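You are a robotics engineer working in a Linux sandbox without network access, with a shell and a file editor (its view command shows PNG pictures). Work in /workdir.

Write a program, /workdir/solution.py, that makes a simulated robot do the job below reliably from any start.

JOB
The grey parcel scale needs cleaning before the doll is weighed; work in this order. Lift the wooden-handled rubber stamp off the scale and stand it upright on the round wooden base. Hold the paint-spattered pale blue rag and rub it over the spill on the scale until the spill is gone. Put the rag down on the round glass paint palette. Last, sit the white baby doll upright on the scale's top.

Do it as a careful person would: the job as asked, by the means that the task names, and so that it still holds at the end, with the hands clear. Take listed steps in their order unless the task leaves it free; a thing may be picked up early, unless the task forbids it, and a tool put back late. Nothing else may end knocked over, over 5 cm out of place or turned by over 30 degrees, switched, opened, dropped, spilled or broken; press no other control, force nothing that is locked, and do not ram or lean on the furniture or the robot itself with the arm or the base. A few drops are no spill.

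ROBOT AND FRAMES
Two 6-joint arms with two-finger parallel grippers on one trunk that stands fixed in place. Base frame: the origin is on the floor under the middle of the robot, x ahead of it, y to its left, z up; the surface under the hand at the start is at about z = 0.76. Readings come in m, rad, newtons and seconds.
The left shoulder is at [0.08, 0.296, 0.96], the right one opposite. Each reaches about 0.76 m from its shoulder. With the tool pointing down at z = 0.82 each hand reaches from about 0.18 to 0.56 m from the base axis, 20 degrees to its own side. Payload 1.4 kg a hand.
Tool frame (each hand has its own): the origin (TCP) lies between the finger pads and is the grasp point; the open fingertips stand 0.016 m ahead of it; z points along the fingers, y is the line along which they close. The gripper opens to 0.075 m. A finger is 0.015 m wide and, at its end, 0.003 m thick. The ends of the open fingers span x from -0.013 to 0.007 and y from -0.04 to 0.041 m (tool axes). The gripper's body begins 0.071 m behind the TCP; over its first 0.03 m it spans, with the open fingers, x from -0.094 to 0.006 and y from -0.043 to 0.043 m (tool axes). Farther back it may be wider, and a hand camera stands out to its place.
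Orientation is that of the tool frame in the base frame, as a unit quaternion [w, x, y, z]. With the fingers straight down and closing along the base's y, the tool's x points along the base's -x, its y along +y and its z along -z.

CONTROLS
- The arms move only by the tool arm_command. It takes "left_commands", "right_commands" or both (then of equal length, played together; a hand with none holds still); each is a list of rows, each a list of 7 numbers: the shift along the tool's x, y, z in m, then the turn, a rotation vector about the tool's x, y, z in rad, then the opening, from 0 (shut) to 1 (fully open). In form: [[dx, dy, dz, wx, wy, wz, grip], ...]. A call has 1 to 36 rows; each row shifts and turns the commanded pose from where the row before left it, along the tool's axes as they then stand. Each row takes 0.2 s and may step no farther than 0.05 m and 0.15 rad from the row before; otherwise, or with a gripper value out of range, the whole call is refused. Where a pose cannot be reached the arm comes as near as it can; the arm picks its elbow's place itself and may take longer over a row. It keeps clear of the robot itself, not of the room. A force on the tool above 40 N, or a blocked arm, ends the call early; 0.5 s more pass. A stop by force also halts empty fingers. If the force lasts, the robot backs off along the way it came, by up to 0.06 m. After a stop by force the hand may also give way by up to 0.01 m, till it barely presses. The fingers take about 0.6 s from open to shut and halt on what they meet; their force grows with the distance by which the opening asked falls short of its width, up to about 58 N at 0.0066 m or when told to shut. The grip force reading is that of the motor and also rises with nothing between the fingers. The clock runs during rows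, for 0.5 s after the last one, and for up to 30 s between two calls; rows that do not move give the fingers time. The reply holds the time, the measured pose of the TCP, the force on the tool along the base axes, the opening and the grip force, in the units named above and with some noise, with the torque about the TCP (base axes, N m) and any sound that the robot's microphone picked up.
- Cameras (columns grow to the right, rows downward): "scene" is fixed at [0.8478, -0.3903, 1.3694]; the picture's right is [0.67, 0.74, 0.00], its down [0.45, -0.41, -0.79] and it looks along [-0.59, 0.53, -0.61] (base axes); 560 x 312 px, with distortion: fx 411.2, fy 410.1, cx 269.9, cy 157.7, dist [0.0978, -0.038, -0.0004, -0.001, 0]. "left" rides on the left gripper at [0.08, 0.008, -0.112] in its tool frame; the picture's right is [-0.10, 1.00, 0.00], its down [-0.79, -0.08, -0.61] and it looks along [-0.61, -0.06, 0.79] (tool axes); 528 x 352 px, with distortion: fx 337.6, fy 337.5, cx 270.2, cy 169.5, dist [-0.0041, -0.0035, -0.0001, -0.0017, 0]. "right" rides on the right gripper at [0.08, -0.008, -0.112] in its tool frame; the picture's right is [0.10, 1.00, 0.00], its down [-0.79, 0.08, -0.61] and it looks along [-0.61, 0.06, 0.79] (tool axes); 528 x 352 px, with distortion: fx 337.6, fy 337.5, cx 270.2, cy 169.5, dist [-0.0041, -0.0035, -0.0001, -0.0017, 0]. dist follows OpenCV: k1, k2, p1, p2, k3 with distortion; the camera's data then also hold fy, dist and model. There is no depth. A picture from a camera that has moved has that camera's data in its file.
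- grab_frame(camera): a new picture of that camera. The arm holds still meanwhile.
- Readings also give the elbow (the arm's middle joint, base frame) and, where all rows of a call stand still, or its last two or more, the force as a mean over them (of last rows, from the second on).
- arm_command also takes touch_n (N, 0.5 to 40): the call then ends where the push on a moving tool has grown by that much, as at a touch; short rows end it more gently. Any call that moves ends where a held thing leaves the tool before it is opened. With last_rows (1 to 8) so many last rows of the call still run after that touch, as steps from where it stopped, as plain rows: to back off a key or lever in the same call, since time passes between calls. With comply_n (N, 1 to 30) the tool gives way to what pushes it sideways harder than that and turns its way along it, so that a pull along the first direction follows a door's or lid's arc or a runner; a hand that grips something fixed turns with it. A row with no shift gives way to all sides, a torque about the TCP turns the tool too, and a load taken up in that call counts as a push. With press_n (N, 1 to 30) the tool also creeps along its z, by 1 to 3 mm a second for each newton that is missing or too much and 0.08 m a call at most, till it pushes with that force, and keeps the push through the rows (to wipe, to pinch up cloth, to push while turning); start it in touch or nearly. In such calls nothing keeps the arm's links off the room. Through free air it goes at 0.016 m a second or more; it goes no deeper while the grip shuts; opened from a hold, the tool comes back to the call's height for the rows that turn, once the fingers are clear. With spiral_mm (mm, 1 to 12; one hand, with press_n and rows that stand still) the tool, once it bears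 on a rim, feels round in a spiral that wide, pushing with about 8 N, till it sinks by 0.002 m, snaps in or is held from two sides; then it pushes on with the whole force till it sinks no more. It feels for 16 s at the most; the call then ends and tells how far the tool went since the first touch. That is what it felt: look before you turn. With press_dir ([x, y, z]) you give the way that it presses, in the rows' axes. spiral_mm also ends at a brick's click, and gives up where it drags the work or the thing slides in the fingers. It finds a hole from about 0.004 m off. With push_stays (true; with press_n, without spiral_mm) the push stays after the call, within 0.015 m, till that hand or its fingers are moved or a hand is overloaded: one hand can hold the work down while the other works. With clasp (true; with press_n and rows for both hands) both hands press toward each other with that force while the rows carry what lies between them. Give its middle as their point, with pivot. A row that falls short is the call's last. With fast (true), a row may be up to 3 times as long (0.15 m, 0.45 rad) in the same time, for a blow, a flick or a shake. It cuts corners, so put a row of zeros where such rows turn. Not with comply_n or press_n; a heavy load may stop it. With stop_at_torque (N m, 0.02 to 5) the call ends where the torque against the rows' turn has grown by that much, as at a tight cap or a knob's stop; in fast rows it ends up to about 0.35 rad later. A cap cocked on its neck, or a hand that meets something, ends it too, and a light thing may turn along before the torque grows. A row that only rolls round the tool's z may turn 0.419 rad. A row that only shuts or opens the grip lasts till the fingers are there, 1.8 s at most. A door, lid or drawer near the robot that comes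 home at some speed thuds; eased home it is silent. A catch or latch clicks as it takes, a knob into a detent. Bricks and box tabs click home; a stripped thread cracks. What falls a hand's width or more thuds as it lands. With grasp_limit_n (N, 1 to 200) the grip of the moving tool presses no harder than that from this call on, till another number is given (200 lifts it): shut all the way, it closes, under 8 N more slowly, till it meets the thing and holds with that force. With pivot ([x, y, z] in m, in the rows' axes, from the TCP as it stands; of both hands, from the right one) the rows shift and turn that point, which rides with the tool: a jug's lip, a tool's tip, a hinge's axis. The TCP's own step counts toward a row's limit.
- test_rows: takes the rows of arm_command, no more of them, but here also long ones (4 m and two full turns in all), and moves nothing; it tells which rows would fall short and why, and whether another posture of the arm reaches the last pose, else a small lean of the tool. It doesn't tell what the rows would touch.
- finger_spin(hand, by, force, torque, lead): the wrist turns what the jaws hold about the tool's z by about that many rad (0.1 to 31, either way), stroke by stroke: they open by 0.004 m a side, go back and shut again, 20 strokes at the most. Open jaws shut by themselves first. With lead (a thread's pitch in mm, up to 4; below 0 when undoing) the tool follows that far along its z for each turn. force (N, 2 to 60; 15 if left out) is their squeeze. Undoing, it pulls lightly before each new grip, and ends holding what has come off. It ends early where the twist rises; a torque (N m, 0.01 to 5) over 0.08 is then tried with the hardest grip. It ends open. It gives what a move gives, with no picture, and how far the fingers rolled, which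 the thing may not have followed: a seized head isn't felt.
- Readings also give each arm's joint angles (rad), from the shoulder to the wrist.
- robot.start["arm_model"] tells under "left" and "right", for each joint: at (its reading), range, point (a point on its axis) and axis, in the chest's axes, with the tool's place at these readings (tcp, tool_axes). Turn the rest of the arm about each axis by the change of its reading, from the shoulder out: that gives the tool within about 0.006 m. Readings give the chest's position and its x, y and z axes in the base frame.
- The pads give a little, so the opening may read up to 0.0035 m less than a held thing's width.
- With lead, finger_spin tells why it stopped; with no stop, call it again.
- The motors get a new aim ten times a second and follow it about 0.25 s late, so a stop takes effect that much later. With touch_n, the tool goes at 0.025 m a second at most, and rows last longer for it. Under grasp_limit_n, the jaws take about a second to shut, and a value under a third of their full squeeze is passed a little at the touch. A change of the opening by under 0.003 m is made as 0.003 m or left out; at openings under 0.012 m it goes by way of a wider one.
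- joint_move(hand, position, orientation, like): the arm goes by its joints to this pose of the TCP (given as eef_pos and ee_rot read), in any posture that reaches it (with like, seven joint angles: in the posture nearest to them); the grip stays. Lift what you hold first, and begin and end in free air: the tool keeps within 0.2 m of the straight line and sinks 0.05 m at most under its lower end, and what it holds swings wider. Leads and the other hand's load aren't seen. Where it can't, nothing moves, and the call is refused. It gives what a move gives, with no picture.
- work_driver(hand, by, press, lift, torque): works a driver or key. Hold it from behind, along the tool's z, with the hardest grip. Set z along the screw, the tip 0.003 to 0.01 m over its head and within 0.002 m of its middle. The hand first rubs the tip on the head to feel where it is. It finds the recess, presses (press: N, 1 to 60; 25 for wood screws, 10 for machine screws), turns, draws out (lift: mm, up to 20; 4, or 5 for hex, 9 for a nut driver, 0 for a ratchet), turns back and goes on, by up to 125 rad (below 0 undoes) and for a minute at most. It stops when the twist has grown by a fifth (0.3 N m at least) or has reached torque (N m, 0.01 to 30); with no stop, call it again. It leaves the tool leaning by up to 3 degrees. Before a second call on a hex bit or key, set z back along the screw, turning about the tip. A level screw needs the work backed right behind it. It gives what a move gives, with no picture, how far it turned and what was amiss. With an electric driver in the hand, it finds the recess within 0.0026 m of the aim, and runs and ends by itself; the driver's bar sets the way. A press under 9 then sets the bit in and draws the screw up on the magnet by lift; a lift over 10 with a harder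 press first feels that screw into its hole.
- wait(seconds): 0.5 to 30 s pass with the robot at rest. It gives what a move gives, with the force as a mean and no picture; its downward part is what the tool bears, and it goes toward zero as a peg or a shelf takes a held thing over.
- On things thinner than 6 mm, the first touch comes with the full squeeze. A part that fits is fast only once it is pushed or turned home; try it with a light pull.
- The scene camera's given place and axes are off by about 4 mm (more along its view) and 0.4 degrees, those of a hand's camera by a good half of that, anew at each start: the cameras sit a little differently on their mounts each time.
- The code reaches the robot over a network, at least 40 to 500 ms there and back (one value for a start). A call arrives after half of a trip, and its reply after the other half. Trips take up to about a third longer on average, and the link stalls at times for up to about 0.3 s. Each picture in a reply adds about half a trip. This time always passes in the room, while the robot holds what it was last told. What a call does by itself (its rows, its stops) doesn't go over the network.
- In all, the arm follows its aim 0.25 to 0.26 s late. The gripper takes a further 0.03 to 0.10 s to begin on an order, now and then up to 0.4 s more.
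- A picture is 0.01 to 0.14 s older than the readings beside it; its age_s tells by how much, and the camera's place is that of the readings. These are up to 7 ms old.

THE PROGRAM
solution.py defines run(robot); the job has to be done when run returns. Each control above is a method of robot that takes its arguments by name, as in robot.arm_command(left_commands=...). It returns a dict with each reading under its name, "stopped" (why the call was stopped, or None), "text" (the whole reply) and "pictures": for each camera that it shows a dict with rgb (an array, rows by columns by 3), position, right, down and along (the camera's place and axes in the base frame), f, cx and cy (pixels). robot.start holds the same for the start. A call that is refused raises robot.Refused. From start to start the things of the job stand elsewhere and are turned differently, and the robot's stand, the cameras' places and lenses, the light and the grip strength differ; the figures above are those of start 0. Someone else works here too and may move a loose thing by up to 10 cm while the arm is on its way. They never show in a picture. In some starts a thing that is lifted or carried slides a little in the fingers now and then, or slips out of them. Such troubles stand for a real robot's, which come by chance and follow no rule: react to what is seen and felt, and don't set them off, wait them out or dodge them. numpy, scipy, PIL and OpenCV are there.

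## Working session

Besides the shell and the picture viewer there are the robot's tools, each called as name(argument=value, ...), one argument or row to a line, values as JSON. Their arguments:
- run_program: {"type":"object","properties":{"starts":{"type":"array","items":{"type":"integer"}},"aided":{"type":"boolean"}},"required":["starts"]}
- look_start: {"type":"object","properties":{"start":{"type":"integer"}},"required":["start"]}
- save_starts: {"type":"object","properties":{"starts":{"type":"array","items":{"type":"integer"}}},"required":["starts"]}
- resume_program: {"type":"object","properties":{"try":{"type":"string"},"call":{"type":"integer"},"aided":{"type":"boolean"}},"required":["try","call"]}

Start 0 reads:
clock: 0.0
left_eef_pos: [0.3113, 0.2412, 1.0086]
left_ee_rot: [-0.001, -0.001, 1.0, -0.004]
left_wrist_force: [-0.7, 0.2, -0.8]
left_wrist_torque: [-0.01, -0.01, -0.02]
left_opening: 0.075
left_finger_force: 0.1
left_joint angles: [0.192, 0.113, 0.0, 1.592, 1.436, 1.564, 0.194]
left_elbow: [0.109, 0.2901, 1.222]
right_eef_pos: [0.2709, -0.0253, 0.9841]
right_ee_rot: [-0.001, -0.002, 1.0, 0.005]
right_wrist_force: [0.1, -1.1, 0.1]
right_wrist_torque: [-0.02, 0.02, -0.01]
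right_opening: 0.075
right_finger_force: 0.0
right_joint angles: [0.819, 0.396, 0.0, 1.332, 1.407, 1.564, 0.817]
right_elbow: [0.1432, -0.211, 1.204]
chest position: [0.0001, 0.0001, 0.9599]
chest axes: [[1.0, 0.0, 0.0], [0.0, 1.0, 0.0], [0.0, 0.0, 1.0]]
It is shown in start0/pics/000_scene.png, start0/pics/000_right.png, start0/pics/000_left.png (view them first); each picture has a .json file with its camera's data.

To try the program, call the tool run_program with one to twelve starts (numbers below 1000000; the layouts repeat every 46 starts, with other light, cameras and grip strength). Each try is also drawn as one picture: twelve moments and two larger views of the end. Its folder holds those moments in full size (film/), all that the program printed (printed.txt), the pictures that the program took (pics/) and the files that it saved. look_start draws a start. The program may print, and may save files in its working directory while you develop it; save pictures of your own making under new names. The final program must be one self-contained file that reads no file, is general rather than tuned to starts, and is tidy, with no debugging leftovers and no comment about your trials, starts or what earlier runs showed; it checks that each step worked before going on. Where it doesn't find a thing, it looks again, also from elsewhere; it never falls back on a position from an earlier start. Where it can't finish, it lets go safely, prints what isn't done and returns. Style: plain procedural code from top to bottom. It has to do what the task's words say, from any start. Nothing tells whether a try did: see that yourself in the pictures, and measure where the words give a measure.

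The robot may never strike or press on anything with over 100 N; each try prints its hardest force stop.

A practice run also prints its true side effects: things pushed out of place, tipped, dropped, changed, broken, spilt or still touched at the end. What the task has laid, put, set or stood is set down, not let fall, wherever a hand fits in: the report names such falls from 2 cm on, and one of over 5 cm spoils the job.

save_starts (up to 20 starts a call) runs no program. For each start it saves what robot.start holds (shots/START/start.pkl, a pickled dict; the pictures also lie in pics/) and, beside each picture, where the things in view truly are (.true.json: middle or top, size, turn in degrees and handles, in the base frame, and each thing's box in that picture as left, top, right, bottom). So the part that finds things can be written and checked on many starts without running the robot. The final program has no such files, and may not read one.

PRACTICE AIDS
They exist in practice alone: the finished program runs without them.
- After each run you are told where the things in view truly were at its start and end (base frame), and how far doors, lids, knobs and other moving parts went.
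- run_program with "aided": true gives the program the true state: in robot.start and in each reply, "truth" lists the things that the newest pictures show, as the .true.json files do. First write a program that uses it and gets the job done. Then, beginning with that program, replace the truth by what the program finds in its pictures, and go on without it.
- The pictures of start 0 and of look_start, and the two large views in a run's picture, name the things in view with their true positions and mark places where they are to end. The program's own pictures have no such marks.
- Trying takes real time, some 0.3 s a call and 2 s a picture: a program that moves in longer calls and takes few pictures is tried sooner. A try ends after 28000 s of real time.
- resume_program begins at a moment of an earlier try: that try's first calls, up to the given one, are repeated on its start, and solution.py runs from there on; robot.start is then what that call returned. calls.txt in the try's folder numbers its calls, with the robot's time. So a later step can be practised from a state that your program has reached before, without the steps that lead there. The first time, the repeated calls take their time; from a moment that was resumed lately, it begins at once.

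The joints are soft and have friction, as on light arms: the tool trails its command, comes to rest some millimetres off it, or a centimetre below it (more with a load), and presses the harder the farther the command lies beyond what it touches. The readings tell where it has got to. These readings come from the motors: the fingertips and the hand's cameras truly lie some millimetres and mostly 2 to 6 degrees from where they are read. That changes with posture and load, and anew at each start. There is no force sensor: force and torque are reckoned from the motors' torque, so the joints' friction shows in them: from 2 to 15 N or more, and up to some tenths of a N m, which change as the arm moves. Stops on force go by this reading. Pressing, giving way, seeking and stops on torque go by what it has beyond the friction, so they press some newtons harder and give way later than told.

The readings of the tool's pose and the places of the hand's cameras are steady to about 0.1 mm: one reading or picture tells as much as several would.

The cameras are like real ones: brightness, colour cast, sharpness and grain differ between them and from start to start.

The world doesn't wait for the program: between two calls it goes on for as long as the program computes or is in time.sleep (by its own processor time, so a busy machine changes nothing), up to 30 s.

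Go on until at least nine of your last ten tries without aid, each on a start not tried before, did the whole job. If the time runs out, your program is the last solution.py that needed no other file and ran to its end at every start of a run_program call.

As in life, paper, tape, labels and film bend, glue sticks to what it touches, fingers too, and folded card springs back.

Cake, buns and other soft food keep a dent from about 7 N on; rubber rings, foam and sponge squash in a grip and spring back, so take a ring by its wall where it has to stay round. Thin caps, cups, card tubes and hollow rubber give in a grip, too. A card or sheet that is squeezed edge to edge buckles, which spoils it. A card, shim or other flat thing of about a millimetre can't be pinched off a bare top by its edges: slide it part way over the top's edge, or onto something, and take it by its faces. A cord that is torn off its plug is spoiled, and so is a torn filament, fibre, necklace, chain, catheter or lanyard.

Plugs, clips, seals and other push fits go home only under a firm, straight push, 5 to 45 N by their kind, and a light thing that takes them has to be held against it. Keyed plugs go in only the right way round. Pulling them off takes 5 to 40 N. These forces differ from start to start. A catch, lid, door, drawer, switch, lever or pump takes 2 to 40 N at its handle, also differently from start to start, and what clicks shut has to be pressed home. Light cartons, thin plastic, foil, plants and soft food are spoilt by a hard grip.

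```bash
cd /workdir; ls -laR . | head -50; cat start0/pics/*.json; nproc; free -g; python3 -c "import numpy, scipy, cv2, PIL, sys; print(sys.version, numpy.__version__, scipy.__version__, cv2.__version__)"
```

```text
.:
total 16
drwxr-xr-x  4 agent agent 4096 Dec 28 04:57 .
drwxr-xr-x 22 root  root  4096 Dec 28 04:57 ..
drwxr-xr-x  2 agent agent 4096 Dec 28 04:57 pics
drwxr-xr-x  3 agent agent 4096 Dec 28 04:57 start0

./pics:
total 8
drwxr-xr-x 2 agent agent 4096 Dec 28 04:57 .
drwxr-xr-x 4 agent agent 4096 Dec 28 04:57 ..

./start0:
total 12
drwxr-xr-x 3 agent agent 4096 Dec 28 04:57 .
drwxr-xr-x 4 agent agent 4096 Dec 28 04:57 ..
drwxr-xr-x 2 agent agent 4096 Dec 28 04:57 pics

./start0/pics:
total 752
drwxr-xr-x 2 agent agent   4096 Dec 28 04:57 .
drwxr-xr-x 3 agent agent   4096 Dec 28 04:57 ..
-rw-r--r-- 1 agent agent    278 Jan  1  1970 000_left.json
-rw-r--r-- 1 agent agent 259612 Jan  1  1970 000_left.png
-rw-r--r-- 1 agent agent    280 Jan  1  1970 000_right.json
-rw-r--r-- 1 agent agent 221579 Jan  1  1970 000_right.png
-rw-r--r-- 1 agent agent    276 Jan  1  1970 000_scene.json
-rw-r--r-- 1 agent agent 261738 Jan  1  1970 000_scene.png
{"position": [0.2316, 0.2504, 1.1203], "right": [0.0959, 0.9953, -0.0076], "down": [0.788, -0.0712, 0.6116], "along": [0.6082, -0.0646, -0.7911], "f": 337.6, "cx": 270.2, "cy": 169.5, "fy": 337.5, "dist": [-0.0041, -0.0035, -0.0001, -0.0017, 0], "model": "radial", "age_s": 0.1}{"position": [0.1913, -0.0345, 1.0964], "right": [-0.1008, 0.9948, 0.0098], "down": [0.7877, 0.0738, 0.6116], "along": [0.6077, 0.0694, -0.7911], "f": 337.6, "cx": 270.2, "cy": 169.5, "fy": 337.5, "dist": [-0.0041, -0.0035, -0.0001, -0.0017, 0], "model": "radial", "age_s": 0.092}{"position": [0.8478, -0.3903, 1.3694], "right": [0.6724, 0.7402, 0.0], "down":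 [0.4517, -0.4104, -0.7921], "along": [-0.5863, 0.5327, -0.6103], "f": 411.2, "cx": 269.9, "cy": 157.7, "fy": 410.1, "dist": [0.0978, -0.038, -0.0004, -0.001, 0], "model": "radial", "age_s": 0.093}2
               total        used        free      shared  buff/cache   available
Mem:               3           0           3           0           0           3
Swap:              0           0           0
3.13.15 (main, Aug  5 2026, 12:25:43) [GCC 15.3.0] 2.3.5 1.16.1 4.12.0
```

View /workdir/start0/pics/000_scene.png

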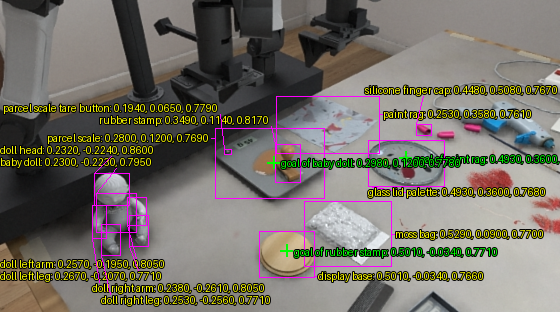

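View /workdir/start0/pics/000_right.png

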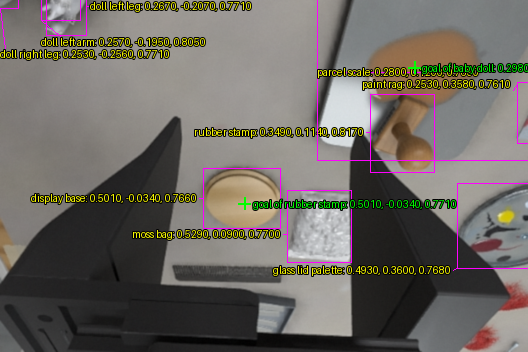

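View /workdir/start0/pics/000_left.png

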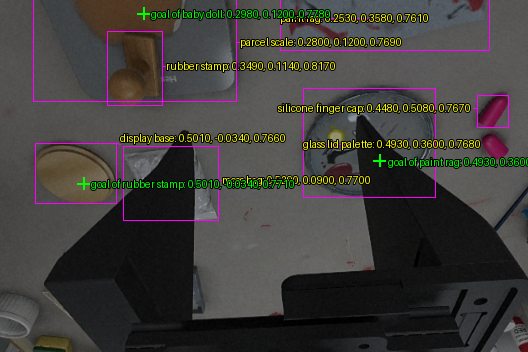

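save_starts(
  starts=[0,1,2,3,4,5,6,7,8,9,10,11,12,13,14,15,16,17,18,19],
)

```text
shots/0: start.pkl, pics/000_scene.true.json, pics/000_right.true.json, pics/000_left.true.json
shots/1: start.pkl, pics/000_scene.true.json, pics/000_right.true.json, pics/000_left.true.json
shots/2: start.pkl, pics/000_scene.true.json, pics/000_right.true.json, pics/000_left.true.json
shots/3: start.pkl, pics/000_scene.true.json, pics/000_right.true.json, pics/000_left.true.json
shots/4: start.pkl, pics/000_scene.true.json, pics/000_right.true.json, pics/000_left.true.json
shots/5: start.pkl, pics/000_scene.true.json, pics/000_right.true.json, pics/000_left.true.json
shots/6: start.pkl, pics/000_scene.true.json, pics/000_right.true.json, pics/000_left.true.json
shots/7: start.pkl, pics/000_scene.true.json, pics/000_right.true.json, pics/000_left.true.json
shots/8: start.pkl, pics/000_scene.true.json, pics/000_right.true.json, pics/000_left.true.json
shots/9: start.pkl, pics/000_scene.true.json, pics/000_right.true.json, pics/000_left.true.json
shots/10: start.pkl, pics/000_scene.true.json, pics/000_right.true.json, pics/000_left.true.json
shots/11: start.pkl, pics/000_scene.true.json, pics/000_right.true.json, pics/000_left.true.json
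shots/12: start.pkl, pics/000_scene.true.json, pics/000_right.true.json, pics/000_left.true.json
shots/13: start.pkl, pics/000_scene.true.json, pics/000_right.true.json, pics/000_left.true.json
shots/14: start.pkl, pics/000_scene.true.json, pics/000_right.true.json, pics/000_left.true.json
shots/15: start.pkl, pics/000_scene.true.json, pics/000_right.true.json, pics/000_left.true.json
shots/16: start.pkl, pics/000_scene.true.json, pics/000_right.true.json, pics/000_left.true.json
shots/17: start.pkl, pics/000_scene.true.json, pics/000_right.true.json, pics/000_left.true.json
shots/18: start.pkl, pics/000_scene.true.json, pics/000_right.true.json, pics/000_left.true.json
shots/19: start.pkl, pics/000_scene.true.json, pics/000_right.true.json, pics/000_left.true.json
```

```bash
cd /workdir; ls -R shots/0; cat shots/0/pics/000_scene.true.json; python3 -c "
import pickle
d=pickle.load(open('shots/0/start.pkl','rb'))
for k,v in d.items():
    if k=='pictures':
        for c,p in v.items(): print(c,{a:(b.shape if a=='rgb' else b) for a,b in p.items()})
    else: print(k,repr(v))
"
```

```text
shots/0:
pics
start.pkl

shots/0/pics:
000_left.json
000_left.png
000_left.true.json
000_right.json
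000_right.png
000_right.true.json
000_scene.json
000_scene.png
000_scene.true.json
{"time_s": 0.0, "things": [{"name": "rubber stamp", "centre": [0.349, 0.114, 0.817], "size": [0.062, 0.032, 0.078], "yaw": -11.0, "tilt": 0, "foot_top_z": [0.778, 0.856], "handles": [[0.349, 0.114, 0.839]], "box": [275, 144, 300, 182]}, {"name": "display base", "top": [0.501, -0.034, 0.771], "size": [0.072, 0.072], "yaw": 106.0}, {"name": "paint rag", "centre": [0.253, 0.358, 0.761], "corners": [[0.356, 0.268, 0.761], [0.341, 0.465, 0.761], [0.143, 0.451, 0.761], [0.158, 0.254, 0.761]], "top_z": 0.762, "own_corners": [[0.143, 0.451, 0.761], [0.158, 0.254, 0.761], [0.356, 0.268, 0.761], [0.341, 0.465, 0.761]], "lies_open": 1.0, "box": [276, 96, 379, 153]}, {"name": "glass lid palette", "centre": [0.493, 0.36, 0.768], "size": [0.169, 0.169, 0.016], "yaw": -159.0, "tilt": 0, "foot_top_z": [0.76, 0.776], "box": [368, 140, 444, 186]}, {"name": "baby doll", "centre": [0.23, -0.223, 0.795], "size": [0.062, 0.057, 0.071], "yaw": -106.0, "tilt": 0, "foot_top_z": [0.76, 0.831], "box": [96, 193, 136, 232]}, {"name": "parcel scale pan", "top": [0.298, 0.12, 0.778], "size": [0.146, 0.14], "yaw": -90.0}, {"name": "doll head", "centre": [0.232, -0.224, 0.86], "handles": [[0.232, -0.224, 0.86]], "moves": "turns", "axis": [0.0, 0.0, 1.0], "pivot": [0.232, -0.224, 0.76], "now": -0.0, "shut_open": [0.0, 90.0], "box": [94, 173, 129, 205]}, {"name": "parcel scale tare button", "centre": [0.194, 0.065, 0.779], "handles": [[0.194, 0.065, 0.781]], "moves": "slides", "axis": [0.0, 0.0, -1.0], "now": -0.0, "shut_open": [0.0, 0.002], "box": [224, 149, 231, 154]}, {"name": "doll left arm", "centre": [0.257, -0.195, 0.805], "handles": [[0.273, -0.197, 0.801]], "moves": "turns", "axis": [-0.28, -0.96, 0.0], "pivot": [0.237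, -0.198, 0.814], "now": -0.0, "shut_open": [0.0, 60.0], "box": [127, 197, 146, 225]}, {"name": "parcel scale", "centre": [0.28, 0.12, 0.769], "size": [0.17, 0.22, 0.018], "yaw": -90.0, "tilt": 0, "foot_top_z": [0.76, 0.778], "box": [215, 128, 324, 198]}, {"name": "doll left leg", "centre": [0.267, -0.207, 0.771], "handles": [[0.289, -0.212, 0.77]], "moves": "turns", "axis": [0.28, 0.96, 0.0], "pivot": [0.243, -0.208, 0.773], "now": 0.0, "shut_open": [0.0, 80.0], "box": [129, 215, 148, 246]}, {"name": "doll right arm", "centre": [0.238, -0.261, 0.805], "handles": [[0.252, -0.268, 0.801]], "moves": "turns", "axis": [-0.28, -0.96, 0.0], "pivot": [0.223, -0.248, 0.814], "now": -0.0, "shut_open": [0.0, 60.0], "box": [92, 205, 106, 238]}, {"name": "doll right leg", "centre": [0.253, -0.256, 0.771], "handles": [[0.274, -0.264, 0.77]], "moves": "turns", "axis": [0.28, 0.96, 0.0], "pivot": [0.233, -0.243, 0.773], "now": 0.0, "shut_open": [0.0, 80.0], "box": [101, 224, 120, 255]}, {"name": "display base", "centre": [0.501, -0.034, 0.766], "size": [0.102, 0.102, 0.012], "yaw": 106.0, "tilt": 0, "foot_top_z": [0.76, 0.772], "box": [259, 231, 314, 277]}, {"name": "moss bag", "centre": [0.529, 0.09, 0.77], "corners": [[0.582, 0.045, 0.761], [0.583, 0.134, 0.767], [0.476, 0.131, 0.769], [0.48, 0.046, 0.769]], "top_z": 0.784, "box": [304, 201, 391, 266]}, {"name": "silicone finger cap", "centre": [0.448, 0.508, 0.767], "size": [0.037, 0.021, 0.018], "yaw": 161.0, "tilt": 10, "foot_top_z": [0.755, 0.779], "box": [416, 124, 431, 135]}]}stopped None
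text 'clock: 0.0\nleft_eef_pos: [0.3113, 0.2412, 1.0086]\nleft_ee_rot: [-0.001, -0.001, 1.0, -0.004]\nleft_wrist_force: [-0.7, 0.2, -0.8]\nleft_wrist_torque: [-0.01, -0.01, -0.02]\nleft_opening: 0.075\nleft_finger_force: 0.1\nleft_joint angles: [0.192, 0.113, 0.0, 1.592, 1.436, 1.564, 0.194]\nleft_elbow: [0.109, 0.2901, 1.222]\nright_eef_pos: [0.2709, -0.0253, 0.9841]\nright_ee_rot: [-0.001, -0.002, 1.0, 0.005]\nright_wrist_force: [0.1, -1.1, 0.1]\nright_wrist_torque: [-0.02, 0.02, -0.01]\nright_opening: 0.075\nright_finger_force: 0.0\nright_joint angles: [0.819, 0.396, 0.0, 1.332, 1.407, 1.564, 0.817]\nright_elbow: [0.1432, -0.211, 1.204]\nchest position: [0.0001, 0.0001, 0.9599]\nchest axes: [[1.0, 0.0, 0.0], [0.0, 1.0, 0.0], [0.0, 0.0, 1.0]]'
clock 0.0
left_eef_pos [0.3113, 0.2412, 1.0086]
left_ee_rot [-0.001, -0.001, 1.0, -0.004]
left_wrist_force [-0.7, 0.2, -0.8]
left_wrist_torque [-0.01, -0.01, -0.02]
left_opening 0.075
left_finger_force 0.1
left_joint angles [0.192, 0.113, 0.0, 1.592, 1.436, 1.564, 0.194]
left_elbow [0.109, 0.2901, 1.222]
right_eef_pos [0.2709, -0.0253, 0.9841]
right_ee_rot [-0.001, -0.002, 1.0, 0.005]
right_wrist_force [0.1, -1.1, 0.1]
right_wrist_torque [-0.02, 0.02, -0.01]
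right_opening 0.075
right_finger_force 0.0
right_joint angles [0.819, 0.396, 0.0, 1.332, 1.407, 1.564, 0.817]
right_elbow [0.1432, -0.211, 1.204]
chest position [0.0001, 0.0001, 0.9599]
chest axes [[1.0, 0.0, 0.0], [0.0, 1.0, 0.0], [0.0, 0.0, 1.0]]
scene {'position': array([ 0.8478, -0.3903,  1.3694]), 'right': array([0.6724, 0.7402, 0.    ]), 'down': array([ 0.4517, -0.4104, -0.7921]), 'along': array([-0.5863,  0.5327, -0.6103]), 'f': 411.2, 'cx': 269.9, 'cy': 157.7, 'fy': 410.1, 'dist': array([ 0.0978, -0.038 , -0.0004, -0.001 ,  0.    ]), 'model': 'radial', 'age_s': 0.093, 'rgb': (312, 560, 3)}
right {'position': array([ 0.1913, -0.0345,  1.0964]), 'right': array([-0.1008,  0.9948,  0.0098]), 'down': array([0.7877, 0.0738, 0.6116]), 'along': array([ 0.6077,  0.0694, -0.7911]), 'f': 337.6, 'cx': 270.2, 'cy': 169.5, 'fy': 337.5, 'dist': array([-0.0041, -0.0035, -0.0001, -0.0017,  0.    ]), 'model': 'radial', 'age_s': 0.092, 'rgb': (352, 528, 3)}
left {'position': array([0.2316, 0.2504, 1.1203]), 'right': array([ 0.0959,  0.9953, -0.0076]), 'down': array([ 0.788 , -0.0712,  0.6116]), 'along': array([ 0.6082, -0.0646, -0.7911]), 'f': 337.6, 'cx': 270.2, 'cy': 169.5, 'fy': 337.5, 'dist': array([-0.0041, -0.0035, -0.0001, -0.0017,  0.    ]), 'model': 'radial', 'age_s': 0.1, 'rgb': (352, 528, 3)}
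arm_model {'left': {'at': [0.19216, 0.11345, 0.0, 1.59174, 1.43588, 1.56329, 0.19338], 'range': [[-2.58309, 3.01942], [-1.53589, 2.05949], [0.0, 0.0], [0.03491, 3.05433], [-1.53589, 1.53589], [0.03491, 3.10669], [-2.05949, 2.05949]], 'point': [[0.06, 0.3, -0.0409], [0.0796, 0.2962, 0.0], [0.0796, 0.2962, 0.0], [0.1089, 0.2905, 0.2623], [0.3552, 0.2426, 0.289], [0.394, 0.235, 0.215], [0.3552, 0.2423, 0.1797]], 'axis': [[0.0, 0.0, -1.0], [0.1909, 0.9816, 0.0], [0.0, 0.0, 0.0], [0.1909, 0.9816, 0.0], [0.1909, 0.9816, 0.0], [0.9816, -0.1909, 0.0005], [0.0009, 0.0074, 1.0]], 'slides': [False, False, False, False, False, False, False], 'tcp': [0.311, 0.2413, 0.0487], 'tool_axes': [[-1.0, -0.0013, 0.0009], [-0.0013, 1.0, -0.0074], [-0.0009, -0.0074, -1.0]]}, 'right': {'at': [0.81908, 0.39584, 0.0, 1.33256, 1.40691, 1.56329, 0.81647], 'range': [[-2.58309, 3.01942], [-1.53589, 2.05949], [0.0, 0.0], [0.03491, 3.05433], [-1.53589, 1.53589], [0.03491, 3.10669], [-2.05949, 2.05949]], 'point': [[0.06, -0.3, -0.0409], [0.0736, -0.2854, 0.0], [0.0736, -0.2854, 0.0], [0.1431, -0.211, 0.2436], [0.3148, -0.0274, 0.2644], [0.3421, 0.0018, 0.1906], [0.3151, -0.0267, 0.1551]], 'axis': [[0.0, 0.0, 1.0], [-0.7306, 0.6828, 0.0], [0.0, 0.0, 0.0], [-0.7306, 0.6828, 0.0], [-0.7306, 0.6828, 0.0], [-0.6828, -0.7306, -0.0063], [-0.0011, 0.0097, -1.0]], 'slides': [False, False, False, False, False, False, False], 'tcp': [0.2709, -0.0255, 0.0242], 'tool_axes': [[-1.0, -0.0028, 0.0011], [-0.0028, 1.0, 0.0098], [-0.0011, 0.0097, -1.0]]}}
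```

```bash
cd /workdir; mkdir -p dev; cat > dev/mont.py <<'E'
import sys, pickle, numpy as np, cv2
def montage(imgs, cols, scale=1.0, labels=None):
    ims=[cv2.resize(i,None,fx=scale,fy=scale,interpolation=cv2.INTER_CUBIC if scale>1 else cv2.INTER_AREA) for i in imgs]
    h=max(i.shape[0] for i in ims); w=max(i.shape[1] for i in ims)
    rows=(len(ims)+cols-1)//cols
    out=np.zeros((rows*h,cols*w,3),np.uint8)
    for k,i in enumerate(ims):
        i=i.copy()
        if labels: cv2.putText(i,str(labels[k]),(4,16),0,0.55,(255,255,0),2)
        out[k//cols*h:k//cols*h+i.shape[0],k%cols*w:k%cols*w+i.shape[1]]=i
    return out
def save(p,rgb): cv2.imwrite(p,rgb[...,::-1])
def load(s): return pickle.load(open(f'/workdir/shots/{s}/start.pkl','rb'))
if __name__=='__main__':
    cam=sys.argv[1]; ss=[int(a) for a in sys.argv[3:]]
    save(sys.argv[2],montage([load(s)['pictures'][cam]['rgb'] for s in ss],3,1,ss))
E
python3 dev/mont.py scene dev/m1.png 0 1 2 3 4 5 6 7 8 9 10 11; python3 dev/mont.py scene dev/m2.png 12 13 14 15 16 17 18 19
```

```text
(no output)
```

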